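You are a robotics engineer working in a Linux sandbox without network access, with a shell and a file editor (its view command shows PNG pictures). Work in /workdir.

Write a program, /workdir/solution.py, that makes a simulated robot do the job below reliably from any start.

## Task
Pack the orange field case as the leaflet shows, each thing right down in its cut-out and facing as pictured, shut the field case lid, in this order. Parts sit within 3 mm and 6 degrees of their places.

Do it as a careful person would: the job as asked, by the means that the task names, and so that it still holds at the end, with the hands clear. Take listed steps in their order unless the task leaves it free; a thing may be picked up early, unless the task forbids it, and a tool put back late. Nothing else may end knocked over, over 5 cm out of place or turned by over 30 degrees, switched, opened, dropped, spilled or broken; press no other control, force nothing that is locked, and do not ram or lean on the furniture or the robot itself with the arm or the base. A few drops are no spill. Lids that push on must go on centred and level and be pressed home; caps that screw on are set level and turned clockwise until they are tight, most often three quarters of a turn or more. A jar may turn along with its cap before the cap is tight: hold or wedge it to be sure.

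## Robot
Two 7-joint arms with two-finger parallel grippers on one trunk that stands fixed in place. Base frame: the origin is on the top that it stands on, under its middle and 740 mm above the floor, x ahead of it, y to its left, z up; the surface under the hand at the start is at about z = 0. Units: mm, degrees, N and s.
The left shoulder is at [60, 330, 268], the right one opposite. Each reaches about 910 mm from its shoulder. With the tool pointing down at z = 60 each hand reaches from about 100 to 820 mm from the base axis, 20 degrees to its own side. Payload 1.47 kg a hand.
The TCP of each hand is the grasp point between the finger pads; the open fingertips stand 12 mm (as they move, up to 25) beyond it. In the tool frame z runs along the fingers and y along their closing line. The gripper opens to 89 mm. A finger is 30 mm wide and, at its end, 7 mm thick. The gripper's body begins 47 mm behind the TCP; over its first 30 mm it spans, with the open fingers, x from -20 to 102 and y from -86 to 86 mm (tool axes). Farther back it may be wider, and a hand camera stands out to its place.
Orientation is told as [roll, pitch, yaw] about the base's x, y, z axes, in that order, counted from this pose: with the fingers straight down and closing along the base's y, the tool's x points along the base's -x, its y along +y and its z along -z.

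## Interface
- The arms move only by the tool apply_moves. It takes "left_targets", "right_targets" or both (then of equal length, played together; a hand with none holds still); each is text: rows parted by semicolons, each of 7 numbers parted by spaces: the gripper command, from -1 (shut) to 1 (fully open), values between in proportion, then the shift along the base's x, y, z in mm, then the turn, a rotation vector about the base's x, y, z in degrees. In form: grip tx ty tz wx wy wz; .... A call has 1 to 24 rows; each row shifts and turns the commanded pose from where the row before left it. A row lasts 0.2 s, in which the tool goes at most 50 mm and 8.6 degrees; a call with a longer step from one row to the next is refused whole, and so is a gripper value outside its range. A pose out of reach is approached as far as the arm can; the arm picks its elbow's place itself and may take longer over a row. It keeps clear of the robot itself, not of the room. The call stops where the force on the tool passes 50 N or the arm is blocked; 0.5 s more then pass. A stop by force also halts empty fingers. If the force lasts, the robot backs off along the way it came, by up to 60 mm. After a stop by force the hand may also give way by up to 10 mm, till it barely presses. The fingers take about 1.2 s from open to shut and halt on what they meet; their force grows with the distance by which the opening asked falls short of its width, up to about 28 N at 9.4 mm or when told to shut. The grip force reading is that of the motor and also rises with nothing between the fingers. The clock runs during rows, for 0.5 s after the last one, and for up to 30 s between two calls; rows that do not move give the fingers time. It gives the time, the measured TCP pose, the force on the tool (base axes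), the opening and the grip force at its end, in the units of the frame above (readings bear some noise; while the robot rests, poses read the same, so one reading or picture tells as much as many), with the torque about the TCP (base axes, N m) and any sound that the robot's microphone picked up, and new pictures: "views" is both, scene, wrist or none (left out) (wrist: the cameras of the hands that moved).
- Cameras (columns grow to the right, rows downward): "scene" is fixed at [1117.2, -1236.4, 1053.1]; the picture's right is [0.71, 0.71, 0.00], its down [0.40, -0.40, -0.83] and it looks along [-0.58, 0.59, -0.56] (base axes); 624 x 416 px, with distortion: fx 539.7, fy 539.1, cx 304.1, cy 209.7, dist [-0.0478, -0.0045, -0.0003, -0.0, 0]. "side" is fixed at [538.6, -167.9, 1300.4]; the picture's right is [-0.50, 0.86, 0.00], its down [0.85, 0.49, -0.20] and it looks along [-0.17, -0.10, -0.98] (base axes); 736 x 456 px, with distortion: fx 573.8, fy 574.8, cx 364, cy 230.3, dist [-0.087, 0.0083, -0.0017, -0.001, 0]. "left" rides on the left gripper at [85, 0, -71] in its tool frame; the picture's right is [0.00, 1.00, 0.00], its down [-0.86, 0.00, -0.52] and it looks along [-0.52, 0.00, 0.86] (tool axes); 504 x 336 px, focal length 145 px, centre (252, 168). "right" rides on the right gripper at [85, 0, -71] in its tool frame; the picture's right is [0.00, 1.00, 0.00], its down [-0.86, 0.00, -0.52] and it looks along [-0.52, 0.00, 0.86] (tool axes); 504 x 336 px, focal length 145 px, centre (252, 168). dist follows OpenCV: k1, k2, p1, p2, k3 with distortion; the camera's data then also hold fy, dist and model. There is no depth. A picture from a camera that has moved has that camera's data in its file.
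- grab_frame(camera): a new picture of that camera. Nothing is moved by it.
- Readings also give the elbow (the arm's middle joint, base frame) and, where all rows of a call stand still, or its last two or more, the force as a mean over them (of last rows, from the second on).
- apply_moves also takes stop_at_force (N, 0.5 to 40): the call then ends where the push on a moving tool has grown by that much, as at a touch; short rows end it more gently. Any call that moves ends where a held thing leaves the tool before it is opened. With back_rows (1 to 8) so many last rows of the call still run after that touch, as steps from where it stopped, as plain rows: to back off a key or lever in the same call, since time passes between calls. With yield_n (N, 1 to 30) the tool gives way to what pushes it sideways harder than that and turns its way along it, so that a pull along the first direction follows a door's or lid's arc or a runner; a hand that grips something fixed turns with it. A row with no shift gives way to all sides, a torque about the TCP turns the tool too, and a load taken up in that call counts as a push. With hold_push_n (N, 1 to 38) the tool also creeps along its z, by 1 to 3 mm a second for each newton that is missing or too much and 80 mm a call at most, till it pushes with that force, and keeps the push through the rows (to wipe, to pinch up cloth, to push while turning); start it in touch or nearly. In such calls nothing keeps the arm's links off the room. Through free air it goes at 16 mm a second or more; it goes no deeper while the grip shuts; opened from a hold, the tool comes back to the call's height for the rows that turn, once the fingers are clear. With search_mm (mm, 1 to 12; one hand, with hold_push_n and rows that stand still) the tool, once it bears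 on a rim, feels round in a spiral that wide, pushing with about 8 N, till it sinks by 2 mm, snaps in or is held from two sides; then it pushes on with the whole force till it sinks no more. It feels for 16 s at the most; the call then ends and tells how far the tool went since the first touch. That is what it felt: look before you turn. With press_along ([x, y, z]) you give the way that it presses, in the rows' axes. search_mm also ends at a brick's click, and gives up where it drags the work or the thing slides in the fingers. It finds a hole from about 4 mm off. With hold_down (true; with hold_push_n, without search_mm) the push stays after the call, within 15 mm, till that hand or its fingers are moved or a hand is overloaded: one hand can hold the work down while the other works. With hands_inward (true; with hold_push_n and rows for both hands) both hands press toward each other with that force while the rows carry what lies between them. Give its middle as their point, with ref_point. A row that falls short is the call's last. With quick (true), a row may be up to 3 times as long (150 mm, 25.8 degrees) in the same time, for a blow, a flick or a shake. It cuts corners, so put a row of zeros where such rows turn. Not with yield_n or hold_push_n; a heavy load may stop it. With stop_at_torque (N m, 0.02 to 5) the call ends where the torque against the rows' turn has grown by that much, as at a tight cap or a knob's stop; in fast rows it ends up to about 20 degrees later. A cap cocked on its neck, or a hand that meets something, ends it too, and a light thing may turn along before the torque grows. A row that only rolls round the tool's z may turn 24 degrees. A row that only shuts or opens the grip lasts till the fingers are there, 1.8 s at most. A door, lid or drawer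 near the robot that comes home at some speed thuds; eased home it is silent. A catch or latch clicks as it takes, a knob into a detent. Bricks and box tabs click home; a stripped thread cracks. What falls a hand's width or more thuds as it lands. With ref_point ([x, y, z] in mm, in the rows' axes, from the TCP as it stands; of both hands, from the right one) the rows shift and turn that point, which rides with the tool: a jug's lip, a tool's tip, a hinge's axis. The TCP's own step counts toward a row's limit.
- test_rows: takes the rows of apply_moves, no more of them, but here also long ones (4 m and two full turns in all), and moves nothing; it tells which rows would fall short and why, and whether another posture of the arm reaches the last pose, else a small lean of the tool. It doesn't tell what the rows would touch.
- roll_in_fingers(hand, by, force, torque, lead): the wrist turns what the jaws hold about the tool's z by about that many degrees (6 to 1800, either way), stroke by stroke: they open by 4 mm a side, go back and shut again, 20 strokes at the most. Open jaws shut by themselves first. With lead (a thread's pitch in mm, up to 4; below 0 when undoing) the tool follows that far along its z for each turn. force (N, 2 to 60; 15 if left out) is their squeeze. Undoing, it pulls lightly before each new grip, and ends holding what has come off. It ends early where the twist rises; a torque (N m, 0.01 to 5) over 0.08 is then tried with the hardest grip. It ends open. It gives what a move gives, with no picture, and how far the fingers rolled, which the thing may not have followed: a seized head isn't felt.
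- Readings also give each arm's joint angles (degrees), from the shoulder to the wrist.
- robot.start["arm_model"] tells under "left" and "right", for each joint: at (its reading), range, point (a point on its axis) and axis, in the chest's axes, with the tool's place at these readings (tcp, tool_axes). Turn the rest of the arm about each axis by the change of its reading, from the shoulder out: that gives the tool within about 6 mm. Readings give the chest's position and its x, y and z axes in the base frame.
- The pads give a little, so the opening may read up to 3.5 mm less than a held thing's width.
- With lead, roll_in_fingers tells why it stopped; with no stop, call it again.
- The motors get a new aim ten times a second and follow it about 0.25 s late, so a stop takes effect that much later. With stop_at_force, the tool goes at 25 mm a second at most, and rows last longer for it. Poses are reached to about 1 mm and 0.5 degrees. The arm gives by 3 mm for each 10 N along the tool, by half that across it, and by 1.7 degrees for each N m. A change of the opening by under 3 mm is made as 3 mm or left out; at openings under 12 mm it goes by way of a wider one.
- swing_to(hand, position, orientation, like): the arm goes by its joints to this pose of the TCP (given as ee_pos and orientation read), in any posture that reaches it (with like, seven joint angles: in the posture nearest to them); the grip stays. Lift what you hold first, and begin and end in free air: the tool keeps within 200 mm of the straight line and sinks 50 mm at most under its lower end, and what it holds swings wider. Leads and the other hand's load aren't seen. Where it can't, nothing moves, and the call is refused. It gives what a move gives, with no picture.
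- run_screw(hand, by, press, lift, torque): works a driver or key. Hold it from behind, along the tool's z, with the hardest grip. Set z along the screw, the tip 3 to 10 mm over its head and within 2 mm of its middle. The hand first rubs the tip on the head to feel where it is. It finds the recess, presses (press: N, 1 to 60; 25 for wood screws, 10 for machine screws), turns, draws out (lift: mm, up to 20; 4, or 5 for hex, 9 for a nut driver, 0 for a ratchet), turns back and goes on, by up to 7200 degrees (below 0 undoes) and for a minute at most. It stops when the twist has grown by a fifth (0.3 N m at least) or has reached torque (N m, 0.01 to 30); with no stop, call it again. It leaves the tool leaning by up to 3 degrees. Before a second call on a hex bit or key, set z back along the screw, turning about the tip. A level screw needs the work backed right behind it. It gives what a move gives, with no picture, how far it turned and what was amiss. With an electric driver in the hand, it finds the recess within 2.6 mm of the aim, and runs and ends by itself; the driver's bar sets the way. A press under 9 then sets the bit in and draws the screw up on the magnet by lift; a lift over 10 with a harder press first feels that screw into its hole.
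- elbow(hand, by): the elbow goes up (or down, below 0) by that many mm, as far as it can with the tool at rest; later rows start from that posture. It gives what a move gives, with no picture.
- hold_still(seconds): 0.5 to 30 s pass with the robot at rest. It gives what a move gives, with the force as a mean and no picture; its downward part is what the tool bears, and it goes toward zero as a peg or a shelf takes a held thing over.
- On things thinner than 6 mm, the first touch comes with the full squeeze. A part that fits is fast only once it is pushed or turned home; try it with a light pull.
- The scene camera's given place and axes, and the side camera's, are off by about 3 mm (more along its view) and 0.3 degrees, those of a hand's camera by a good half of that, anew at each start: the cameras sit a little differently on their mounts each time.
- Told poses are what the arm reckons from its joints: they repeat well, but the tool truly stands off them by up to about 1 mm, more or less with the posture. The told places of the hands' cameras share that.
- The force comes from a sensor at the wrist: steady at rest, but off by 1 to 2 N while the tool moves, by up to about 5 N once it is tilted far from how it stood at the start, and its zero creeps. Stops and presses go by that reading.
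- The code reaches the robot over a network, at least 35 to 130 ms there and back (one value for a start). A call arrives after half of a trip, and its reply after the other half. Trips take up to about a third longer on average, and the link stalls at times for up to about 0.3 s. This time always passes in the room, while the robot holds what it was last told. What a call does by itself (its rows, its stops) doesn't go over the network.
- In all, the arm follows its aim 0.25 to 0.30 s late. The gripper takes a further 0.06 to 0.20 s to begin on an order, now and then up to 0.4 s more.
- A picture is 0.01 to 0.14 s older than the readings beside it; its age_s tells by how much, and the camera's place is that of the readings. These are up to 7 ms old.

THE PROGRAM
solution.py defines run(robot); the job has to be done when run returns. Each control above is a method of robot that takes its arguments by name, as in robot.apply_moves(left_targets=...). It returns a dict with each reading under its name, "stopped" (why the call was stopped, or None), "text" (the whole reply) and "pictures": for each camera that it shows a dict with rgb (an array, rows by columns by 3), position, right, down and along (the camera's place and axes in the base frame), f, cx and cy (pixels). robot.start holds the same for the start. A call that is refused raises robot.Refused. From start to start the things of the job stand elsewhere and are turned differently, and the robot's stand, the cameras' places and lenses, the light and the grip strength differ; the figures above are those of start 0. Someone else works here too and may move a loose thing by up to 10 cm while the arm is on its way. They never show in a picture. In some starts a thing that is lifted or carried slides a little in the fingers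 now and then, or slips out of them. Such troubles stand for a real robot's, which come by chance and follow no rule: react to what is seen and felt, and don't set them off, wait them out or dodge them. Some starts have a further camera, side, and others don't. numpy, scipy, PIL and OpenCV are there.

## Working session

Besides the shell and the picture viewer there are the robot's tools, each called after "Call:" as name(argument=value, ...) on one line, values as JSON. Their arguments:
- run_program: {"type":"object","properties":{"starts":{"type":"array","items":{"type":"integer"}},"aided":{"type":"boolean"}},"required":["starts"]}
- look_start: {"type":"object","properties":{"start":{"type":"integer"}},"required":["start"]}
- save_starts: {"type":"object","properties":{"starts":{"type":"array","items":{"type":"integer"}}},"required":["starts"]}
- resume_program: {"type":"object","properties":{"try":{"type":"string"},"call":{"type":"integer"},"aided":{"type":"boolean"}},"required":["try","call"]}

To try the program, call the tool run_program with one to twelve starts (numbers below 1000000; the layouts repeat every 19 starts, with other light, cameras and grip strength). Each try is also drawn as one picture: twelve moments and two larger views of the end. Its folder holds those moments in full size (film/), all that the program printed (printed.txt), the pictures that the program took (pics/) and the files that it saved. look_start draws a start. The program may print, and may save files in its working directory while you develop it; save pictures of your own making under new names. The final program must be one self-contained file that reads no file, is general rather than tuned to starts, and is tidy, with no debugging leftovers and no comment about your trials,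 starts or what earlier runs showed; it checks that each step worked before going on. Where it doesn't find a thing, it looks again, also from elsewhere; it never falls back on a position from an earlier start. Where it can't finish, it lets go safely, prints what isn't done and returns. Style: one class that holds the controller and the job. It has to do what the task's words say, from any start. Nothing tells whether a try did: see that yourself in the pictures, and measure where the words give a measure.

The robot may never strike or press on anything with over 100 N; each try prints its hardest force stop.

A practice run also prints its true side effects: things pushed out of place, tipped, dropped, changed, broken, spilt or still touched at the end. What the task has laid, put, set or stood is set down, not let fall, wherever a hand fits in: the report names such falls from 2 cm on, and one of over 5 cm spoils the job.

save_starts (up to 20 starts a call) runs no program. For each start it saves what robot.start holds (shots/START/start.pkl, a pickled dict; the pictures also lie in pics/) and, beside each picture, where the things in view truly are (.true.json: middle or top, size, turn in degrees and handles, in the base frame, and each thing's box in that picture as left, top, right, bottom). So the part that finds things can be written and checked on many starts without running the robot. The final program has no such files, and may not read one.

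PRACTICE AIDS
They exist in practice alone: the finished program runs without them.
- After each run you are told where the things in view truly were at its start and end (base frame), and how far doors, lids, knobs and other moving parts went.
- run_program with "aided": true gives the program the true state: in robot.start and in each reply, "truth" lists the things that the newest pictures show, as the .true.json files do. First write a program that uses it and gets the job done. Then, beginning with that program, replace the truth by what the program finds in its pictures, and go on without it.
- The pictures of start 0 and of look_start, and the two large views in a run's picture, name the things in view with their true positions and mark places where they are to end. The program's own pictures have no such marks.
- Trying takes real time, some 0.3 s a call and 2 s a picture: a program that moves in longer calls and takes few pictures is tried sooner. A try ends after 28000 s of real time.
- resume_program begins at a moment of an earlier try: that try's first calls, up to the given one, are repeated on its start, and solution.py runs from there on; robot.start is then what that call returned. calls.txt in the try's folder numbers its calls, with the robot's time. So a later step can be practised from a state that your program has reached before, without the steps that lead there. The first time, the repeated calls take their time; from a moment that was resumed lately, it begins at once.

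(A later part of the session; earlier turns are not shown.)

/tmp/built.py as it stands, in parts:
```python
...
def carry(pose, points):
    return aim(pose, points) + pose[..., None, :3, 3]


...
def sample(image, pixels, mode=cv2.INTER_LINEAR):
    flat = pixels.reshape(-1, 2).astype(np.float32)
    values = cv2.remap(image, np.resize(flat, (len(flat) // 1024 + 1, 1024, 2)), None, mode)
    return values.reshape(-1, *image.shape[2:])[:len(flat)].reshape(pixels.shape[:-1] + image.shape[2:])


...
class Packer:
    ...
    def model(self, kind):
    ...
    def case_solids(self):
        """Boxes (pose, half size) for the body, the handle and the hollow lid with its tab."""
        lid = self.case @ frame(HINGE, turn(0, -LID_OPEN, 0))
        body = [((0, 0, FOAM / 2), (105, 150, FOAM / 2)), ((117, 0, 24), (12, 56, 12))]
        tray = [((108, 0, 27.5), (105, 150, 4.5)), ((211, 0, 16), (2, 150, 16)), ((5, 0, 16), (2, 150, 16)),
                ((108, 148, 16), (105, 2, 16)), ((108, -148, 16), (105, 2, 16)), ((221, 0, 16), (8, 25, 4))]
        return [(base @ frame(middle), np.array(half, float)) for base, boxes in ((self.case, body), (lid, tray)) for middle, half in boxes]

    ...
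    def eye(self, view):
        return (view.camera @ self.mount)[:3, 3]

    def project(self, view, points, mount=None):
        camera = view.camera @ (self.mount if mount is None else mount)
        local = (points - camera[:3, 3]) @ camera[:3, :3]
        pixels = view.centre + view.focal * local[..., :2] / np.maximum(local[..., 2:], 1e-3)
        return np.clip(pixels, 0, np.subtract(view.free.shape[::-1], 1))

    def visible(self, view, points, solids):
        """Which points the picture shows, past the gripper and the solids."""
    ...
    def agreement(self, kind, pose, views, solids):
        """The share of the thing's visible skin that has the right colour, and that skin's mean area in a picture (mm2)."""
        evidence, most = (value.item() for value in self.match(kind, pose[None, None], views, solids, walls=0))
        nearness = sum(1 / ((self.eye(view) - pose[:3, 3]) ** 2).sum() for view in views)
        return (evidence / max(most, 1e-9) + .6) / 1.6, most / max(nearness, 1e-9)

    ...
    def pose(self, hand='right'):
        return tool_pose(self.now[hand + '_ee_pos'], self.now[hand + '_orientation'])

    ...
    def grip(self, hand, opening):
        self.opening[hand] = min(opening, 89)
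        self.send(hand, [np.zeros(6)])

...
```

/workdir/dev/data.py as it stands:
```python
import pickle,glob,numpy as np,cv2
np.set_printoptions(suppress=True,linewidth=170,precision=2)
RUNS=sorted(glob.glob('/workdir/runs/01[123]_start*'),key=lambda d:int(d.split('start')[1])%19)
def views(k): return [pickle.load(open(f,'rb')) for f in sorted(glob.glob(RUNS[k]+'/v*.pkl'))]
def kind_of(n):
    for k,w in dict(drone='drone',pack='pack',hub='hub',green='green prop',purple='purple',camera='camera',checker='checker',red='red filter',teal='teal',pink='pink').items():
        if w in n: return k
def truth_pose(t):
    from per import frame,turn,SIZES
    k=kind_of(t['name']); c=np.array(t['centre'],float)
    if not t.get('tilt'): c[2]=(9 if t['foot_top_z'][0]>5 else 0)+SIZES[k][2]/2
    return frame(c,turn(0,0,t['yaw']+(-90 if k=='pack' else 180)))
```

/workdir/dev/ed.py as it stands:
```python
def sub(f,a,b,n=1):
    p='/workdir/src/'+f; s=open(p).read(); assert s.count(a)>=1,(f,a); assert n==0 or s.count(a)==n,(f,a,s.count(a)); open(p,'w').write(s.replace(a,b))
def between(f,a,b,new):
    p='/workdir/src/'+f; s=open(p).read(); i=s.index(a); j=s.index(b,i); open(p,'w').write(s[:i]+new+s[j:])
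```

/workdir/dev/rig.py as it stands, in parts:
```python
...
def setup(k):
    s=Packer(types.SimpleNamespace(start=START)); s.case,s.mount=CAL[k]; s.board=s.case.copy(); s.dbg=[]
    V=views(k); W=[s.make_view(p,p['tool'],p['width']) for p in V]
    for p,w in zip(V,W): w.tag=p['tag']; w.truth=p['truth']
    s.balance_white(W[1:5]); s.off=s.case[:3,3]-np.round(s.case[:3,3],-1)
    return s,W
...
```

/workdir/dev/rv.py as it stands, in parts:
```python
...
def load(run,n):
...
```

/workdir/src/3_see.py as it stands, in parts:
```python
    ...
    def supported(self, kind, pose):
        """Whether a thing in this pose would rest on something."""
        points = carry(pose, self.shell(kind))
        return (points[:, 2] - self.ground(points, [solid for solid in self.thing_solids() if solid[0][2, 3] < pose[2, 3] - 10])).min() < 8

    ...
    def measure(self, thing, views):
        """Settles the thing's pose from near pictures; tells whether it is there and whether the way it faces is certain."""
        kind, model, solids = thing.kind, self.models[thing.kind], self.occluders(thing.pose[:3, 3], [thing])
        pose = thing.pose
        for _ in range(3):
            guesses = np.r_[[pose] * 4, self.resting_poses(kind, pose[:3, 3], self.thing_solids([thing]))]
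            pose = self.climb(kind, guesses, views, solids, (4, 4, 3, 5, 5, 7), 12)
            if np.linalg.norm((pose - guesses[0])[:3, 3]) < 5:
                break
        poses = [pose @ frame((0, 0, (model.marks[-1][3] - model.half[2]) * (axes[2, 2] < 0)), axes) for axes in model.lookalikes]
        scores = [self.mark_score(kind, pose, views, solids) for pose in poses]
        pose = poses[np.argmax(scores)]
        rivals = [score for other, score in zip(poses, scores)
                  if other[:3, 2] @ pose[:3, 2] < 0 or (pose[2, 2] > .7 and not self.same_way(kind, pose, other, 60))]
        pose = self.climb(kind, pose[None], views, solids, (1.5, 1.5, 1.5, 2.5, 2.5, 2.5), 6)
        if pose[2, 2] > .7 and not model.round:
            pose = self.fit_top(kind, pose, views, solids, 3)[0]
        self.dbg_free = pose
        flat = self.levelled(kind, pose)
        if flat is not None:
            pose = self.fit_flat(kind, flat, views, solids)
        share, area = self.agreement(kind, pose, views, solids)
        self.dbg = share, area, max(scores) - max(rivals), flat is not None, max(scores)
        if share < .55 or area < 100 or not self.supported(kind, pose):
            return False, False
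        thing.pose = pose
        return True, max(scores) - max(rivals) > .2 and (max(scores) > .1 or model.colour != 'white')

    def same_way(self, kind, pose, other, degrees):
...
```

```bash
cd /workdir; cat src/7_job.py src/8_debug.py src/9_tail.py dev/build.sh dev/m1.py dev/ed.py
```

```text
    # ---- Handling

    def lose_hold(self):
        """Reckons with the thing lying under the hand."""
        held, self.held = self.held, None
        if held:
            held.thing.pose = self.pose(held.hand) @ held.pose
            held.thing.pose[2, 3] = self.ground(held.thing.pose[:3, 3]) + self.height(held.thing.kind, held.thing.pose)
        raise Setback('the fingers lost their hold')

    def still_there(self, thing):
        views, solids = [self.look()], self.occluders(thing.pose[:3, 3], [thing])
        pose = self.fit_flat(thing.kind, thing.pose, views, solids)
        share, area = self.agreement(thing.kind, pose, views, solids)
        self.log_there(thing, pose, share, area)
        return area < 150 or share > .5 and np.linalg.norm((pose - thing.pose)[:3, 3]) < 4.5

    def pick(self, step):
        thing, hand, tool = step.thing, step.hand, step.tool
        thing.pose = step.start
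        thing.tried.append((hand, tool))
        self.grip(hand, step.width + step.spare)
        self.travel(hand, drawn_back(tool, 45))
        if hand == 'right' and not self.still_there(thing):
            raise Setback('the %s is no longer where it was' % thing.kind)
        self.settle(hand, drawn_back(tool, 45))
        if not (self.feel_to(hand, drawn_back(tool, 20)) and self.feel_to(hand, tool)):
            raise Setback('the fingers met something on their way to the %s' % thing.kind)
        self.settle(hand, tool)
        self.grip(hand, 0)
        if not -5 < self.now[hand + '_gripper_width'] - step.width < 3 + abs(step.roll) / 4:
            self.grip(hand, step.width + step.spare)
            raise Setback('the fingers did not close on the %s as they should' % thing.kind)
        slack = np.linalg.inv(self.pose(hand)) @ tool
        pitch = np.degrees(np.arctan2(slack[0, 2], slack[2, 2]))
        self.held = Record(thing=thing, hand=hand, origin=thing.pose, width=step.width,
                           pose=frame(slack[:3, 3] * (1, 0, 1), turn(0, pitch, 0)) @ np.linalg.inv(step.grasp))
        if step.slot is not None:
            self.check_hold(self.look())
        if not self.follow(hand, [raised(self.pose(hand), 45)], 15, stop_at_force=10):
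            raise Setback('the %s does not come free' % thing.kind)

    def check_hold(self, view):
        """Measures where along the pads the held thing is; they keep it centred and square."""
        held = self.held
        pose, share = self.fit_top(held.thing.kind, view.tool @ held.pose, [view], [], (3, 0, 0, 0, 0, 0), view.tool)
        self.log_hold('grip', view, np.linalg.inv(view.tool) @ pose, share)
        if share > .4:
            held.pose = (held.pose + np.linalg.inv(view.tool) @ pose) / 2

    def tool_for(self, pose, height):
        """Where the tool has to be for the held thing to be that high above the pose."""
        return raised(pose, height) @ np.linalg.inv(self.held.pose)

    def let_go(self, spare):
        held, self.held = self.held, None
        held.thing.pose = self.pose(held.hand) @ held.pose
        self.grip(held.hand, held.width + spare)
        self.follow(held.hand, [drawn_back(self.pose(held.hand), 45)], 15)

    def set_down(self, pose):
        hand = self.held.hand
        self.travel(hand, self.tool_for(pose, 45))
        if self.feel_to(hand, self.tool_for(pose, 12), 4.):
            self.feel_to(hand, self.tool_for(pose, -8), 4., 1.5)
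        self.let_go(10)

    def lower(self, goal):
        """Lowers the held thing till it bears on something; tells whether that is the cut-out's floor.

        A thing that has slid down in the fingers meets both the rim and the floor early."""
        depth = FOAM - FLOOR
        for height, step in ((depth + 8, 3.), (depth + 5.5, 3.), (depth + 3, 3.), (-6, 1.5)):
            if not self.feel_to('right', self.tool_for(goal, height), 4.5, step):
                break
            self.log_aim(goal, height)
        if 1.5 < self.height_over(goal) < depth - 3:
            self.log_aim(goal, -1)
            self.feel_to('right', self.tool_for(goal, -6), 6., 1.5)
        self.log_aim(goal, -1)
        return self.height_over(goal) < depth - 6

    def height_over(self, goal):
        return (self.pose() @ self.held.pose - goal)[2, 3]

    def insert(self, slot, goal):
        """Puts the held thing into its cut-out; where it meets the rim, it is lifted and tried a little to one side."""
        way = np.linalg.inv(self.place(slot)) @ goal
        self.travel('right', self.tool_for(goal, 48))
        for poke in POKES:
            self.feel_to('right', self.tool_for(goal, 35), 4.5)
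            if not self.check_case(self.look()):
                raise Setback('the case is no longer where it was')
            goal = self.place(slot) @ way
            if self.lower(moved(goal, np.r_[aim(self.pose(), (*poke, 0)), 0, 0, 0])):
                return self.let_go(6)
        raise Setback('the %s does not go into its cut-out' % self.held.thing.kind)

    def sits(self, kind, pose, slot):
        place = self.place(slot)
        return np.linalg.norm((pose - place)[:3, 3]) < 2.2 and self.same_way(kind, pose, place, 9 if self.models[kind].round else 4)

    def seen_seated(self, thing, slot, views):
        """Whether the pictures show the thing down in its cut-out, the right way round."""
        kind, place = thing.kind, self.place(slot)
        solids = self.occluders(place[:3, 3], [thing], 0.)
        pose, share = self.fit_top(kind, place, views, solids, (3, 3, 0, 0, 0, 3))
        marks = max(self.mark_score(kind, pose @ frame(axes=axes), views, solids) for axes in self.models[kind].equals)
        self.log_seat(kind, pose, place, share, marks, self.agreement(kind, pose, views, solids)[0])
        return share > .45 and marks > .1 and self.sits(kind, pose, slot) and self.agreement(kind, pose, views, solids)[0] > .5

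    def transfer(self, step):
        if step.hand == 'left':
            self.park('right')
        self.pick(step)
        if step.slot is None:
            self.set_down(step.goal)
        else:
            self.insert(step.slot, step.goal)
        step.thing.tried = []
        if step.hand == 'left':
            self.park('left')

    def free_hands(self):
        """Sets down what is held, where it came from if that can be, and takes the hands up."""
        for back in (True, False):
            try:
                if self.held and back:
                    self.set_down(self.held.origin)
                elif self.held:
                    self.feel_to(self.held.hand, raised(self.pose(self.held.hand), -self.pose(self.held.hand)[2, 3]), 4., 2.)
                    self.let_go(10)
            except Setback as setback:
                print('While letting go,', setback)
        for hand in ('right', 'left'):
            if self.pose(hand)[2, 3] < 100:
                self.feel_to(hand, raised(drawn_back(self.pose(hand), 20), 30), 15.)

    # ---- The job

    def regain_view(self):
        """Makes sure of the case's place after a setback."""
        self.try_travel('left', tool_pose(PARKED['left']))
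        if not any(self.check_case(view) for view in self.look_from(self.case, CASE_VIEWS[:1])):
            self.find_case()
        for thing in self.things:
            if thing.slot is not None:
                thing.pose = self.place(thing.slot)

    def pack(self, slot):
        """Brings a thing into this cut-out, by way of new grasps if need be."""
        kind, place, upset = LEAFLET[slot][0], self.place(slot)[:3, 3], False
        for _ in range(14):
            thing = min((thing for thing in self.loose() if thing.kind == kind),
                        key=lambda thing: -1 if thing.pose is None else np.linalg.norm(thing.pose[:3, 3] - place))
            try:
                if upset:
                    self.regain_view()
                self.inspect(thing)
                seated, upset = self.sits(kind, thing.pose, slot), False
                if not seated:
                    step = self.plan(thing, slot) or self.make_room(thing)
                    self.log_step(step)
                    self.transfer(step)
                    seated = step.slot is not None and self.seen_seated(thing, slot, [self.look()])
                if seated:
                    thing.slot, thing.pose = slot, self.place(slot)
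                    return
            except (Setback, self.robot.Refused) as setback:
                print('Trying again, as', setback)
                self.free_hands()
                upset = True
        raise Setback('the %s could not be packed' % kind)

    def pack_all(self):
        """Fills the cut-outs in the leaflet's order, then looks them all over and mends what isn't right."""
        for _ in range(3):
            for slot in range(len(LEAFLET)):
                if all(thing.slot != slot for thing in self.things):
                    self.pack(slot)
            views = self.look_from(self.case, PACKED_VIEWS)
            self.fit_case(views, (2.5, 1.5))
            for thing in self.things:
                if not self.seen_seated(thing, thing.slot, views):
                    thing.slot = None
            if not self.loose():
                return
        raise Setback('not everything sits in its cut-out')

    def tab_pose(self, angle, lean, deep, forward):
        """The tool's pose on the lid's tab; deep and forward tell where on the pads the tab lies."""
        tab = carry(frame(HINGE, turn(0, -angle, 0)), [(225.5, 0, 16)])[0]
        return self.case @ tool_pose(tab, (0, -lean, 180)) @ frame((15 - forward, 0, deep - fingertip(TAB)))

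    def swing_lid(self, angles, hold):
        """Takes the tab and carries it along its arc, giving way to what pulls along the lid or its hinge."""
        idle, give = np.array(self.now['right_ft_force']), np.zeros(6)
        self.grip('right', 0)
        if abs(self.now['right_gripper_width'] - TAB) > 5:
            raise Setback("the fingers did not close on the lid's tab")
        for angle in angles:
            goal = moved(self.tab_pose(angle, *hold), give)
            if not (self.follow('right', [goal], 12) if angle > 4 else self.feel_to('right', goal, 20., 2.)):
                break
            across = self.case[:3, :3] @ turn(0, -angle, 0)[:, 2]
            force = self.now['right_ft_force'] - idle
            give[:3] += .15 * (force - across * (force @ across))
            self.log_lid(angle, force, give)

    def lower_lid(self):
        """Pulls the open lid upright by its tab, shifts the grip and takes the lid down."""
        self.grip('right', TAB + 24)
        self.travel('right', drawn_back(self.tab_pose(LID_OPEN, *TAB_HIGH), 40))
        if not self.feel_to('right', self.tab_pose(LID_OPEN, *TAB_HIGH), 4.):
            raise Setback("the fingers met something on their way to the lid's tab")
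        self.settle('right', self.tab_pose(LID_OPEN, *TAB_HIGH))
        self.swing_lid((96, 90, 84), TAB_HIGH)
        self.grip('right', TAB + 22)
        self.follow('right', [self.tab_pose(84, *TAB_LOW)], 12)
        self.swing_lid([*range(78, 0, -6), -1.5], TAB_LOW)

    def press_lid(self):
        """Takes the tab of a lid that is down, and presses it home."""
        self.follow('right', [raised(self.tab_pose(0, *TAB_LOW), 120)])
        self.feel_to('right', self.tab_pose(1, *TAB_LOW), 4.)
        self.swing_lid([-4], TAB_LOW)

    def latched(self):
        """Whether the lid, held by its tab, is down and stays so under a light pull."""
        self.log_lid('end', self.now['right_ft_force'], self.now['heard'])
        self.grip('right', TAB + 10)
        self.grip('right', 0)
        down = abs(difference(self.pose(), self.tab_pose(0, *TAB_LOW))[:3]).max() < 14 and abs(self.now['right_gripper_width'] - TAB) < 5
        return down and not self.feel_to('right', raised(self.pose(), 7), 4., 1.)

    def shut_lid(self):
        is_open = True
        for _ in range(4):
            try:
                self.lower_lid() if is_open else self.press_lid()
                if self.latched():
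                    return
            except (Setback, self.robot.Refused) as setback:
                print('Trying again, as', setback)
            finally:
                self.log_lid('pull', self.pose()[:3, 3], self.now['heard'])
                self.grip('right', TAB + 24)
                self.follow('right', [drawn_back(self.pose(), 60)], 20)
            self.follow('right', [raised(self.pose(), 400 - self.pose()[2, 3]), tool_pose(PARKED['right'])])
            is_open = self.spot_case(self.look())[0] > .7
            if is_open:
                self.regain_view()
        raise Setback('the lid is not latched')

    def run(self):
        try:
            self.swing('left', tool_pose(PARKED['left']))
            views = self.find_case()
            self.board = self.case
            self.balance_white(views)
            self.survey(views)
            self.pack_all()
            self.shut_lid()
            print('The case is packed and its lid is latched.')
        except (Setback, self.robot.Refused) as setback:
            self.free_hands()
            missing = ', '.join(thing.kind for thing in self.things if thing.slot is None) or 'nothing'
            print('Stopped, as %s. The lid is not latched. Not packed: %s.' % (setback, missing))

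    def say(self, *a):
        with open('log.txt', 'a') as f:
            print('%4.0f' % self.now['time'], *[np.round(np.array(x, float), 2).tolist() if isinstance(x, (np.ndarray, float, np.floating)) else x for x in a], file=f)

    def true(self, kind, near):
        word = {'green box': 'green prop', 'purple box': 'purple', 'red pot': 'red filter', 'teal pot': 'teal', 'pink pot': 'pink'}.get(kind, kind)
        T = [t for t in self.now.get('truth') or [] if word in t['name'] and 'size' in t]
        if not T: return ''
        t = min(T, key=lambda t: np.linalg.norm(np.array(t['centre']) - near))
        return 'TRUE-EST %s y%s T%s' % (np.round(np.array(t['centre']) - near, 1).tolist(), t['yaw'], t.get('tilt'))

    def keep(self, view, tag):
        import pickle
        self.n = getattr(self, 'n', 0) + 1
        d = {k: v for k, v in vars(view).items() if k not in ('shares', 'evidence', 'free')}; d['rgb'] = view.rgb.astype(np.uint8); d['kind'] = None
        pickle.dump(dict(view=d, tag=tag, time=self.now['time'], case=self.case, board=self.board, mount=self.mount, white=self.white, truth=self.now.get('truth'), things=[dict(vars(t)) for t in self.things],
                         held=self.held and {k: (v.kind if k == 'thing' else v) for k, v in vars(self.held).items()}, now={k: v for k, v in self.now.items() if k not in ('pictures', 'text')}), open('v%03d.pkl' % self.n, 'wb'))

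    def log_hold(self, tag, view, pose, share):
        self.say(' ', tag, difference(pose, self.held.pose)[[0, 2, 4]], 'at', np.r_[pose[[0, 2], 3], np.degrees(np.arcsin(pose[0, 2]))], share, 'w', self.now['right_gripper_width'], self.true(self.held.thing.kind, (view.tool @ pose)[:3, 3]), 'v', self.n)

    def log_there(self, thing, pose, share, area):
        self.say('  there', (pose - thing.pose)[:3, 3], share, round(area), self.true(thing.kind, thing.pose[:3, 3]), 'v', self.n)

    def log_case(self, share, before):
        self.say('  case', difference(self.case, before)[[0, 1, 5]], share)

    def log_aim(self, goal, height):
        self.say('  aim' if height > 0 else '  low', difference(self.pose() @ self.held.pose, goal), *(() if height > 0 else ('J', np.round(self.now['right_joint angles']).astype(int).tolist())))

    def log_seat(self, kind, pose, place, share, marks, agree):
        self.say('  seat', kind, difference(pose, place)[[0, 1, 5]], share, marks, agree, 'v', self.n)

    def log_step(self, step):
        self.say('STEP', step.thing.kind, step.hand, 'w', step.width, step.spare, 'from', (step.start - self.board)[:3, 3].round(), step.start[2, :3], tool_angles(step.tool).round(), 'to',
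                 step.slot if step.slot is not None else ((step.goal - self.board)[:3, 3].round().tolist(), step.goal[2, :3].round().tolist()), tool_angles(step.goal @ step.grasp).round(), np.array(self.dbg_m, float), 'v', self.n)

    def log_lid(self, angle, force, give):
        self.say('  lid', angle, force, give if not isinstance(give, np.ndarray) else give[:3])

    _swing = swing

    def swing(self, hand, goal):
        j = np.array(self.now[hand + '_joint angles']); self._swing(hand, goal)
        d = np.array(self.now[hand + '_joint angles']) - j
        P = self.forward(hand, j + np.linspace(0, 1, 9)[:, None] * d)[0][:, :3, 3]
        if self.held or abs(d[2]) > 20: self.say('  swing', 'held' if self.held else '', d.round(), abs(P - np.linspace(P[0], P[-1], 9)).max(0).round())

    _look, _measure, _send, _search, _free_hands = look, measure, send, search, free_hands

    def free_hands(self):
        import sys
        self.say('SETBACK', sys.exc_info()[1], 'v', self.n, (self.pose() - self.board)[:3, 3], self.now['right_gripper_width'], self.now['right_ft_force'])
        self._free_hands()

    def look(self):
        import sys
        view = self._look(); f = sys._getframe(1)
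        while f.f_code.co_name in ('try_look', 'look_wide'): f = f.f_back
        self.keep(view, f.f_code.co_name); return view

    def measure(self, thing, views):
        r = self._measure(thing, views); self.dbg_m = self.dbg
        if not all(r) and hasattr(self, 'n'): self.say('  measure', thing.kind, [bool(x) for x in r], np.array(self.dbg, float), 'v', self.n)
        return r

    def search(self, kind, views, around, radius, stacked=False):
        r = self._search(kind, views, around, radius, stacked)
        if hasattr(self, 'n') and (r is None or any(t.slot is not None for t in self.things) or radius < 600): self.say('  search', kind, None if r is None else (r - self.board)[:3, 3].round(), 'v', self.n)
        return r

    def send(self, hand, rows, **options):
        r = self._send(hand, rows, **options)
        if not r and 'as much as was asked' not in self.now['stopped']: self.say('  STOP', self.now['stopped'][:150], self.pose(hand)[:3, 3].round(), np.round(self.now[hand + '_joint angles']))
        if self.now['heard']: self.say('  HEARD', self.now['heard'])
        return r


def run(robot):
    Packer(robot).run()
cd /workdir; cat src/[0-9]_*.py > solution.py; python -m py_compile solution.py
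from rv import *
from multiprocessing import Pool
cv2.setNumThreads(1)
I=pickle.load(open('/tmp/inst.pkl','rb'))
def inst(i):
    run,ns,kind,at=I[i]
    s,v=load(run,ns[-1]); first=load(run,ns[0])[1]
    V=[load(run,n)[1] for n in ns]; s,_=load(run,ns[0])
    th=min((t for t in s.loose() if t.kind==kind and t.pose is not None),key=lambda t:np.linalg.norm((t.pose-s.board)[:3,3]-at))
    s.off=s.board[:3,3]-np.round(s.board[:3,3],-1); s.random=np.random.default_rng(i)
    return s,V,th,true_of(s,V,kind,th.pose)
def job(i):
    try: s,V,th,t=inst(i)
    except ValueError: return None
    t0=time.time()
    r=s.measure(th,V); d,dt,dy=err(s,t,th.kind,th.pose)
    return i,th.kind,t['tilt'],[bool(x) for x in r],d,dt,dy,s.dbg,getattr(s,'dbg2',()),(np.array(t['centre'])-s.board[:3,3]).round(),time.time()-t0
if __name__=='__main__':
    sel=eval(sys.argv[1]) if len(sys.argv)>1 else range(len(I))
    with Pool(2) as p: R=[r for r in p.imap(job,sel) if r]
    pickle.dump(R,open('/tmp/m1.pkl','wb'))
    f=lambda x:np.round(np.array(x,float),2).tolist()
    for i,kind,tilt,r,d,dt,dy,dbg,dbg2,at,_ in R:
        lean=4<tilt%90<86
        if lean or np.linalg.norm(d)>2.3 or abs(dt)>3 or (tilt<45 and abs(dy)>3) or not all(r) or len(sys.argv)>2:
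            print(i,I[i][0][2:],kind,'T',tilt,f(at),''.join('ny'[x] for x in r),'err',np.round(d,1).tolist(),round(dt),round(dy) if tilt<45 else '',f(dbg),f(dbg2))
    print(len(R),np.percentile([np.linalg.norm(r[4]) for r in R],[50,90,99]),np.mean([r[-1] for r in R]))
def sub(f,a,b,n=1):
    p='/workdir/src/'+f; s=open(p).read(); assert s.count(a)>=1,(f,a); assert n==0 or s.count(a)==n,(f,a,s.count(a)); open(p,'w').write(s.replace(a,b))
def between(f,a,b,new):
    p='/workdir/src/'+f; s=open(p).read(); i=s.index(a); j=s.index(b,i); open(p,'w').write(s[:i]+new+s[j:])
```

```bash
cd /workdir/dev; export OMP_NUM_THREADS=1 OPENBLAS_NUM_THREADS=1; ls /tmp/inst.pkl /tmp/m1.pkl; cp /tmp/m1.pkl /tmp/m1_old.pkl; cp -r ../src /tmp/src_before_colours; cat > /tmp/e.py <<'E'
from ed import *
between('1_head.py',"COLOURS = {","\n# Things: size","""COLOURS = {'mat': [(145, 13, .29, .65, .08, .58)], 'wood': [(37, 5, .27, .55, .2, 1)], 'orange': [(19, 6, .62, 1, .15, 1)],
           'black': [(0, 180, 0, .4, 0, .27)], 'white': [(0, 180, 0, .1, .42, 1), (40, 10, 0, .17, .6, 1)],
           'grey': [(55, 30, 0, .24, .22, .45)], 'olive': [(125, 28, .09, .22, .27, .85)], 'blue': [(214, 16, .14, .6, .08, 1)],
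           'green': [(122, 8, .3, .9, .15, .9)], 'purple': [(274, 14, .22, .8, .1, 1)], 'yellow': [(49, 5, .5, 1, .25, 1)],
           'teal': [(178, 10, .25, .9, .12, .9)], 'red': [(2, 5, .4, 1, .5, 1), (2, 4, .55, 1, .35, 1), (4, 6, .76, 1, .1, .5)],
           'pink': [(336, 12, .15, .6, .25, 1), (354, 8, .35, .62, .15, .42)]}
""")
E
PYTHONPATH=. python /tmp/e.py; sh build.sh; time python m1.py > /tmp/m1.txt; tail -1 /tmp/m1.txt
cat > cmp1.py <<'E'
import pickle,numpy as np,sys
for f in ('/tmp/m1_old.pkl','/tmp/m1.pkl'):
    R=pickle.load(open(f,'rb')); print(f)
    for k in sorted({r[1] for r in R}):
        X=[r for r in R if r[1]==k and r[0] not in (42,109,128,134,135,165,258)]
        sh=np.array([r[7][0] for r in X]); e=np.array([np.linalg.norm(r[4]) for r in X])
        print('  %-11s n%3d share'%(k,len(X)),np.round(np.percentile(sh,[0,10,50]),2),'err',np.round(np.percentile(e,[50,90,100]),1),'notthere',sum(not r[3][0] for r in X),'uncertain',sum(not r[3][1] for r in X))
E
python cmp1.py
```

```text
/tmp/inst.pkl
/tmp/m1.pkl
319 [ 0.64  1.31 53.03] 0.8401481821245534
/tmp/m1_old.pkl
  camera      n 28 share [0.64 0.73 0.83] err [0.8 1.2 2.3] notthere 0 uncertain 0
  checker     n 19 share [0.75 0.8  0.84] err [0.4 1.  1.4] notthere 0 uncertain 0
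  drone       n 20 share [0.55 0.66 0.72] err [0.5 1.2 1.9] notthere 0 uncertain 0
  green box   n 29 share [0.58 0.77 0.82] err [0.6 1.1 1.6] notthere 0 uncertain 0
  hub         n 22 share [0.67 0.78 0.94] err [0.5 1.3 2.9] notthere 0 uncertain 0
  pack        n 81 share [0.63 0.91 0.94] err [0.7 1.2 2.1] notthere 0 uncertain 2
  pink pot    n 27 share [0.89 0.96 0.99] err [0.5 1.2 1.6] notthere 0 uncertain 0
  purple box  n 19 share [0.97 0.97 0.98] err [0.7 1.1 1.1] notthere 0 uncertain 0
  red pot     n 32 share [0.82 0.87 0.92] err [0.6 1.1 2.1] notthere 0 uncertain 0
  teal pot    n 35 share [0.93 0.95 0.98] err [0.6 1.3 2.2] notthere 0 uncertain 0
/tmp/m1.pkl
  camera      n 28 share [0.64 0.74 0.83] err [0.8 1.2 2.3] notthere 0 uncertain 0
  checker     n 19 share [0.81 0.84 0.86] err [0.4 1.  1.4] notthere 0 uncertain 0
  drone       n 20 share [0.69 0.71 0.76] err [0.5 1.2 1.5] notthere 0 uncertain 0
  green box   n 29 share [0.7  0.84 0.89] err [0.6 1.1 1.4] notthere 0 uncertain 0
  hub         n 22 share [0.67 0.78 0.94] err [0.5 1.3 2.7] notthere 0 uncertain 0
  pack        n 81 share [0.63 0.91 0.94] err [0.7 1.2 2.1] notthere 0 uncertain 2
  pink pot    n 27 share [0.89 0.96 0.99] err [0.5 1.4 1.9] notthere 0 uncertain 0
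  purple box  n 19 share [0.97 0.97 0.98] err [0.7 1.1 1.1] notthere 0 uncertain 0
  red pot     n 32 share [0.9  0.92 0.93] err [0.6 1.  1.5] notthere 0 uncertain 0
  teal pot    n 35 share [0.94 0.95 0.98] err [0.6 1.3 2.2] notthere 0 uncertain 0
real	2m16.334s
user	4m26.720s
sys	0m2.798s
```

```bash
cd /workdir/dev; export OMP_NUM_THREADS=1 OPENBLAS_NUM_THREADS=1; cat /tmp/m1.txt; python - <<'E'
import pickle,numpy as np
R=pickle.load(open('/tmp/m1.pkl','rb'))
for r in R:
    if r[7][0]<.72: print(r[0],r[1],r[2],r[3],np.round(r[4],1),np.round(np.array(r[7],float),2))
E
cat p2.py | head -50; time python p2.py "range(19)" 2>&1 | tail -40
```

```text
0 6_start1 drone T 7 [-103.0, -403.0, 27.0] yy err [-0.7, -0.1, -1.3] -1 0 [0.74, 4608.23, 0.34, 0.0, 0.76] []
26 6_start13 hub T 13 [154.0, -293.0, 24.0] yy err [-0.7, 1.4, 0.1] 3 0 [0.94, 2028.43, 1.06, 0.0, 1.06] []
42 6_start17 green box T 0 [-114.0, 283.0, 28.0] yy err [-1.8, -31.8, 10.7] 164 -1 [0.61, 2308.59, 0.31, 0.0, 0.0] []
59 6_start2 hub T 90 [25.0, -280.0, 57.0] yy err [-1.3, 2.3, -0.0] 0  [0.93, 719.24, 0.39, 1.0, 0.3] []
78 6_start3 camera T 14 [157.0, 288.0, 26.0] yy err [0.0, -0.2, 0.2] 1 0 [0.86, 1273.82, 1.1, 0.0, 1.1] []
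109 6_start7 pack T 0 [5.0, -251.0, 27.0] nn err [20.4, 53.5, 0.9] 6 -37 [0.54, 1276.96, 0.22, 0.0, 0.22] []
113 6_start7 hub T 10 [158.0, -234.0, 24.0] yy err [0.4, 0.4, -0.2] -2 0 [0.94, 2009.62, 0.96, 0.0, 0.96] []
128 7_start19 pack T 0 [17.0, -126.0, 49.0] yn err [5.6, 2.2, 32.2] 161 -178 [0.6, 1021.84, 0.18, 0.0, 0.0] []
130 7_start19 pack T 90 [-22.0, -329.0, 19.0] yn err [1.5, 0.3, -0.5] 0  [0.91, 2520.85, 0.02, 1.0, 0.0] []
131 7_start19 pack T 90 [-22.0, -329.0, 19.0] yn err [0.9, 0.0, -0.5] 0  [0.96, 2320.55, 0.17, 1.0, 0.17] []
134 7_start19 hub T 0 [124.0, -212.0, 27.0] yn err [-274.8, 26.4, 55.8] 103 -17 [0.91, 246.08, 0.77, 0.0, 0.0] []
135 7_start19 hub T 0 [124.0, -212.0, 27.0] nn err [-267.5, 19.6, 45.2] 99 1 [0.98, 482.65, 0.35, 0.0, 0.0] []
138 7_start19 camera T 14 [164.0, 324.0, 25.0] yy err [0.1, -0.8, 0.4] 1 0 [0.66, 1265.32, 1.11, 0.0, 1.11] []
139 7_start19 camera T 13 [165.0, 323.0, 25.0] yy err [-0.2, -0.8, 0.2] 1 0 [0.64, 1284.78, 1.09, 0.0, 1.09] []
156 7_start23 camera T 19 [150.0, 231.0, 27.0] yy err [0.2, 0.1, 0.2] 0 -1 [0.84, 1244.95, 1.05, 0.0, 1.05] []
181 7_start26 hub T 10 [158.0, -233.0, 24.0] yy err [0.9, -0.0, -0.2] -2 1 [0.76, 2018.53, 0.85, 0.0, 0.85] []
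186 7_start26 camera T 12 [161.0, 269.0, 25.0] yy err [-0.5, 0.2, 0.7] 2 1 [0.76, 1281.22, 1.1, 0.0, 1.1] []
197 7_start27 hub T 11 [156.0, -284.0, 24.0] yy err [-0.3, 1.0, -0.8] -1 0 [0.94, 2024.62, 1.05, 0.0, 1.05] []
258 7_start30 pink pot T 0 [167.0, 236.0, 19.0] nn err [-4.0, 65.6, 0.0] 0 0 [0.0, 442.26, 0.54, 1.0, 0.0] []
295 7_start34 green box T 11 [69.0, 405.0, 25.0] yy err [0.8, -0.1, 0.2] -1 0 [0.86, 2361.14, 0.97, 0.0, 0.97] []
297 7_start34 camera T 14 [159.0, 206.0, 26.0] yy err [-0.4, 0.4, -0.6] 1 0 [0.82, 1273.2, 1.1, 0.0, 1.1] []
309 7_start35 hub T 11 [157.0, -329.0, 24.0] yy err [0.9, -0.5, -0.2] -1 0 [0.94, 2048.75, 1.04, 0.0, 1.04] []
319 [ 0.64  1.31 53.03] 0.8401481821245534
5 hub 90 [True, True] [-0.9 -0.4  0. ] [6.70000e-01 2.67061e+03 5.70000e-01 1.00000e+00 4.80000e-01]
42 green box 0 [True, True] [ -1.8 -31.8  10.7] [6.10000e-01 2.30859e+03 3.10000e-01 0.00000e+00 0.00000e+00]
109 pack 0 [False, False] [20.4 53.5  0.9] [5.40000e-01 1.27696e+03 2.20000e-01 0.00000e+00 2.20000e-01]
123 drone 0 [True, True] [0.7 0.9 0. ] [7.10000e-01 4.59714e+03 2.80000e-01 1.00000e+00 6.90000e-01]
124 drone 0 [True, True] [0.8 0.5 0.1] [7.00000e-01 4.11104e+03 3.50000e-01 0.00000e+00 6.70000e-01]
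128 pack 0 [True, False] [ 5.6  2.2 32.2] [6.00000e-01 1.02184e+03 1.80000e-01 0.00000e+00 0.00000e+00]
132 pack 90 [True, True] [ 1.1  1.8 -0. ] [6.300e-01 6.021e+02 4.100e-01 1.000e+00 3.500e-01]
138 camera 14 [True, True] [ 0.1 -0.8  0.4] [6.60000e-01 1.26532e+03 1.11000e+00 0.00000e+00 1.11000e+00]
139 camera 13 [True, True] [-0.2 -0.8  0.2] [6.40000e-01 1.28478e+03 1.09000e+00 0.00000e+00 1.09000e+00]
176 drone 0 [True, True] [ 0.2 -0.   0. ] [6.90000e-01 4.56977e+03 2.20000e-01 1.00000e+00 6.60000e-01]
258 pink pot 0 [False, False] [-4.  65.6  0. ] [  0.   442.26   0.54   1.     0.  ]
274 drone 0 [True, True] [ 0.1 -0.3  0. ] [7.10000e-01 4.56613e+03 3.20000e-01 1.00000e+00 7.00000e-01]
280 green box 0 [True, True] [-0.8  0.  -0.5] [7.00000e-01 2.59575e+03 8.70000e-01 1.00000e+00 8.70000e-01]
from rig import *
from multiprocessing import Pool
cv2.setNumThreads(1)
def job(k):
    s,W=setup(k); S=[w for w in W if w.tag in('case','survey')]; t0=time.time(); o=[]
    for kind in sorted([l[0] for l in LEAFLET],key=lambda k:THINGS[k][1]==0):
        s.dbg=[]; pose=s.search(kind,S,s.board[:2,3],600)
        if pose is None: o.append('  %d %s NONE %s'%(k,kind,[(d[1].round().tolist(),round(float(d[2]),2)) for d in s.dbg])); continue
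        s.things.append(Record(kind=kind,pose=pose)); t=true_of(s,W,kind,pose); d,ti,ya=err(s,t,kind,pose)
        sh=[x[2] for x in s.dbg if x[4] is pose][0]
        if abs(d).max()>6 or abs(ti)>15 or sh<.68: o.append('  %d %-10s T%d d %s tilt %.0f yaw %.0f  %s'%(k,kind,t.get('tilt',0),d.round(),ti,ya,' '.join('%.2f/%d'%(x[2],x[3]) for x in s.dbg)))
    pickle.dump([(t.kind,t.pose) for t in s.things if t.pose is not None],open('/tmp/things%d.pkl'%k,'wb'))
    return '%d %.0fs '%(k,time.time()-t0)+''.join('\n'+x for x in o)+('\n' if o else '')
if __name__=='__main__':
    with Pool(2) as p:
        for r in p.imap(job,eval(sys.argv[1])): print(r,end='')
0 23s 1 18s 2 18s 3 16s 4 16s 5 22s 6 22s 
  6 drone      T0 d [ 3. -0.  6.] tilt 4 yaw 1  0.67/3088 0.66/3404 0.66/3342 0.67/3895 0.15/1569
7 28s 
  7 drone      T0 d [-0. -0.  0.] tilt 1 yaw -1  0.67/3053 0.67/3490 0.65/3577 0.33/3022 0.65/3770
8 20s 9 17s 10 19s 11 21s 12 17s 13 21s 14 15s 15 18s 16 18s 
  16 green box  T0 d [ 0. -1.  1.] tilt 2 yaw -2  0.68/1707 0.67/1653 0.72/1202 0.67/1765 0.45/2409
17 15s 18 18s 
  18 green box  T0 d [ 1. -2.  2.] tilt 2 yaw 2  0.65/1729 0.65/1692 0.68/1390 0.67/1738 0.66/1762
real	3m10.224s
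user	5m58.506s
sys	0m9.612s
```

```bash
cd /workdir/dev; export OMP_NUM_THREADS=1 OPENBLAS_NUM_THREADS=1; cat m5.py | head -40; cat > /tmp/g.py <<'E'
from rig import *
from rv import *
for k in (16,18,3):
    s,W=setup(k); S=[w for w in W if w.tag in('case','survey')]
    T=dict(pickle.load(open('/tmp/things%d.pkl'%k,'rb'))); pose=T['green box']; m=s.models['green box']
    near=sorted(S,key=lambda v:np.linalg.norm(s.eye(v)-pose[:3,3]))[:3]
    for v in near:
        pts=carry(pose,m.points[(m.normals[:,2]>0)&(m.colours==0)&(m.areas>0)&(abs(m.points[:,1])>6)&(abs(m.points[:,1])<9)])
        ok=s.visible(v,pts,s.case_solids())
        if ok.sum()<5: continue
        rgb=cv2.GaussianBlur(v.rgb,(0,0),.6)/s.white/255
        h=sample(cv2.cvtColor(rgb,cv2.COLOR_RGB2HSV),s.project(v,pts[ok]))
        print(k,round(np.linalg.norm(s.eye(v)-pose[:3,3])),np.round(np.percentile(h,[10,50,90],axis=0),2).T.tolist(),s.agreement('green box',pose,[v],s.case_solids()))
E
PYTHONPATH=. python /tmp/g.py
```

```text
from m1 import *
import collections
R={r[0]:r for r in pickle.load(open('/tmp/m1.pkl','rb'))}
def job(i):
    if i not in R or np.linalg.norm(R[i][4])>2 or abs(R[i][5])>5: return []
    s,V,th,t=inst(i); s.measure(th,V); m=s.models[th.kind]; o=[]
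    run,ns=I[i][:2]; v=load(run,ns[-1]+1)[1]
    if v.tag=='still_there' and s.agreement(th.kind,th.pose,[v],[])[0]>.3: V=V+[v]
    s,_=load(run,ns[0]); sol=s.occluders(th.pose[:3,3],[],3)
    sol=[x for x in sol if np.linalg.norm((x[0]-th.pose)[:3,3])>20]
    for v in V:
        rgb=cv2.GaussianBlur(v.rgb,(0,0),.6)/s.white/255; hsv=cv2.cvtColor(rgb,cv2.COLOR_RGB2HSV)
        if th.pose[2,2]>.9:
            P=lattice(np.arange(-60,60,2.),np.arange(-30,30,2.),[0]); lab=np.full(len(P),-1)
            for k,mk in enumerate(m.marks):
                big=(*mk[:4],mk[4]+4,mk[5]+4,mk[6]); small=(*mk[:4],mk[4]-3.5,mk[5]-3.5,mk[6])
                lab[s.covers(big,P)]=-1; c=s.covers(small,P); lab[c]=k; P[c,2]=mk[3]
            W=carry(th.pose,P); ok=s.visible(v,W,sol)
            for k,mk in enumerate(m.marks):
                if mk[0]!='text' and (ok&(lab==k)).sum()>3: o.append((th.kind+':'+mk[0],run,sample(hsv,s.project(v,W[ok&(lab==k)]))))
        G=carry(s.board,lattice(np.arange(-130,131,20.),np.arange(-380,381,20.),[9])); G=G[np.linalg.norm(G-th.pose[:3,3],axis=1)<130]
        allsol=s.case_solids()+s.thing_solids([],8)+[(th.pose,m.half+8)]
        G=G[s.visible(v,G,allsol)&(s.gaps(G,allsol)>3)]
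        if len(G)>3: o.append(('mat',run,sample(hsv,s.project(v,G))))
    return o
if __name__=='__main__':
    with Pool(2) as p: O=sum(p.map(job,range(len(I))),[])
    pickle.dump(O,open('/tmp/m5.pkl','wb'))
    D=collections.defaultdict(list)
    for k,run,x in O: D[k].append(x)
    for k,x in sorted(D.items()):
        x=np.concatenate(x); 
        if 'red' in k: x[:,0]=(x[:,0]+180)%360-180
        q=np.percentile(x,[1,5,50,95,99],axis=0); print('%-18s'%k,'H',q[:,0].round().astype(int),'S',q[:,1].round(2),'V',q[:,2].round(2))Traceback (most recent call last):
  File "/tmp/g.py", line 1, in <module>
    from rig import *
  File "/workdir/dev/rig.py", line 2, in <module>
    from data import *
  File "/workdir/dev/data.py", line 1, in <module>
    import pickle,glob,numpy as np,cv2
ModuleNotFoundError: No module named 'cv2'
```

```bash
cd /workdir/dev; export OMP_NUM_THREADS=1 OPENBLAS_NUM_THREADS=1; cp /tmp/g.py g1.py; python g1.py
```

```text
16 245 [[100.03, 113.21, 122.0], [0.3, 0.52, 0.55], [0.45, 0.49, 0.58]] (0.7086999453295284, np.float64(2192.1558572005038))
16 280 [[97.42, 113.83, 120.23], [0.31, 0.53, 0.57], [0.44, 0.48, 0.56]] (0.7101884541626154, np.float64(1833.4564074057334))
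18 243 [[107.4, 122.72, 125.7], [0.33, 0.49, 0.54], [0.48, 0.51, 0.62]] (0.6967160667059088, np.float64(2224.709923021345))
18 280 [[98.67, 121.8, 124.68], [0.35, 0.49, 0.57], [0.45, 0.5, 0.58]] (0.6951984329280422, np.float64(1920.9673451499218))
3 240 [[114.5, 122.8, 124.4], [0.31, 0.51, 0.53], [0.62, 0.65, 0.77]] (0.8345400521354424, np.float64(2303.6541089048837))
3 277 [[113.72, 122.98, 124.32], [0.34, 0.53, 0.57], [0.53, 0.6, 0.66]] (0.8154279766609592, np.float64(1987.7880480821902))
```

```bash
cd /workdir/dev; export OMP_NUM_THREADS=1 OPENBLAS_NUM_THREADS=1; cat > e.py <<'E'
from ed import *
sub('1_head.py',"'green': [(122, 8, .3, .9, .15, .9)]","'green': [(119, 10, .3, .9, .15, .9)]")
sub('3_see.py',"""        if share < .55 or area < 100 or not self.supported(kind, pose):
            return False, False
        thing.pose = pose
        return True, max(scores) - max(rivals) > .2 and (max(scores) > .1 or model.colour != 'white')
""","""        marked = max(scores) > .1
        if share < (.55 if marked else .66) or area < 100 or not self.supported(kind, pose):
            return False, False
        thing.pose = pose
        return True, max(scores) - max(rivals) > .2 and (marked or model.colour != 'white')
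""")
sub('7_job.py',"""        if not -5 < self.now[hand + '_gripper_width'] - step.width < 3 + abs(step.roll) / 4:
            self.grip(hand, step.width + step.spare)
            raise""","""        width = self.now[hand + '_gripper_width']
        if not -5 < width - step.width < 3 + abs(step.roll) / 4:
            self.grip(hand, step.width + step.spare)
            thing.pose = thing.pose if width > 8 else None
            raise""")
E
python e.py; sh build.sh; python m1.py > /tmp/m1.txt; python cmp1.py | tail -11; python - <<'E'
import pickle,numpy as np
R=pickle.load(open('/tmp/m1.pkl','rb'))
for r in R:
    if r[7][4]<=.1 and r[7][0]<.85 or not r[3][0]: print(r[0],r[1],r[2],r[3],np.round(r[4],1),np.round(np.array(r[7],float),2).tolist())
E
```

```text
/tmp/m1.pkl
  camera      n 28 share [0.64 0.74 0.83] err [0.8 1.2 2.3] notthere 0 uncertain 0
  checker     n 19 share [0.8  0.84 0.86] err [0.4 1.  1.4] notthere 0 uncertain 0
  drone       n 20 share [0.69 0.71 0.76] err [0.5 1.2 1.5] notthere 0 uncertain 0
  green box   n 29 share [0.69 0.84 0.89] err [0.6 1.1 1.4] notthere 0 uncertain 0
  hub         n 22 share [0.67 0.79 0.94] err [0.5 1.3 2.7] notthere 0 uncertain 0
  pack        n 81 share [0.63 0.91 0.94] err [0.7 1.2 2.1] notthere 0 uncertain 2
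  pink pot    n 27 share [0.89 0.96 0.99] err [0.5 1.4 1.9] notthere 0 uncertain 0
  purple box  n 19 share [0.97 0.97 0.98] err [0.7 1.1 1.1] notthere 0 uncertain 0
  red pot     n 32 share [0.9  0.92 0.93] err [0.6 1.  1.5] notthere 0 uncertain 0
  teal pot    n 35 share [0.94 0.95 0.98] err [0.6 1.3 2.2] notthere 0 uncertain 0
42 green box 0 [False, False] [ 17.8 -66.5  -0.5] [0.59, 2368.14, 0.53, 0.0, 0.0]
109 pack 0 [False, False] [20.4 53.5  0.9] [0.54, 1276.96, 0.22, 0.0, 0.22]
128 pack 0 [False, False] [ -5.3 -42.  -22.2] [0.6, 1021.84, 0.18, 0.0, 0.0]
135 hub 0 [False, False] [-267.5   19.6   45.2] [0.98, 482.65, 0.35, 0.0, 0.0]
258 pink pot 0 [False, False] [-4.  65.6  0. ] [0.0, 442.26, 0.54, 1.0, 0.0]
```

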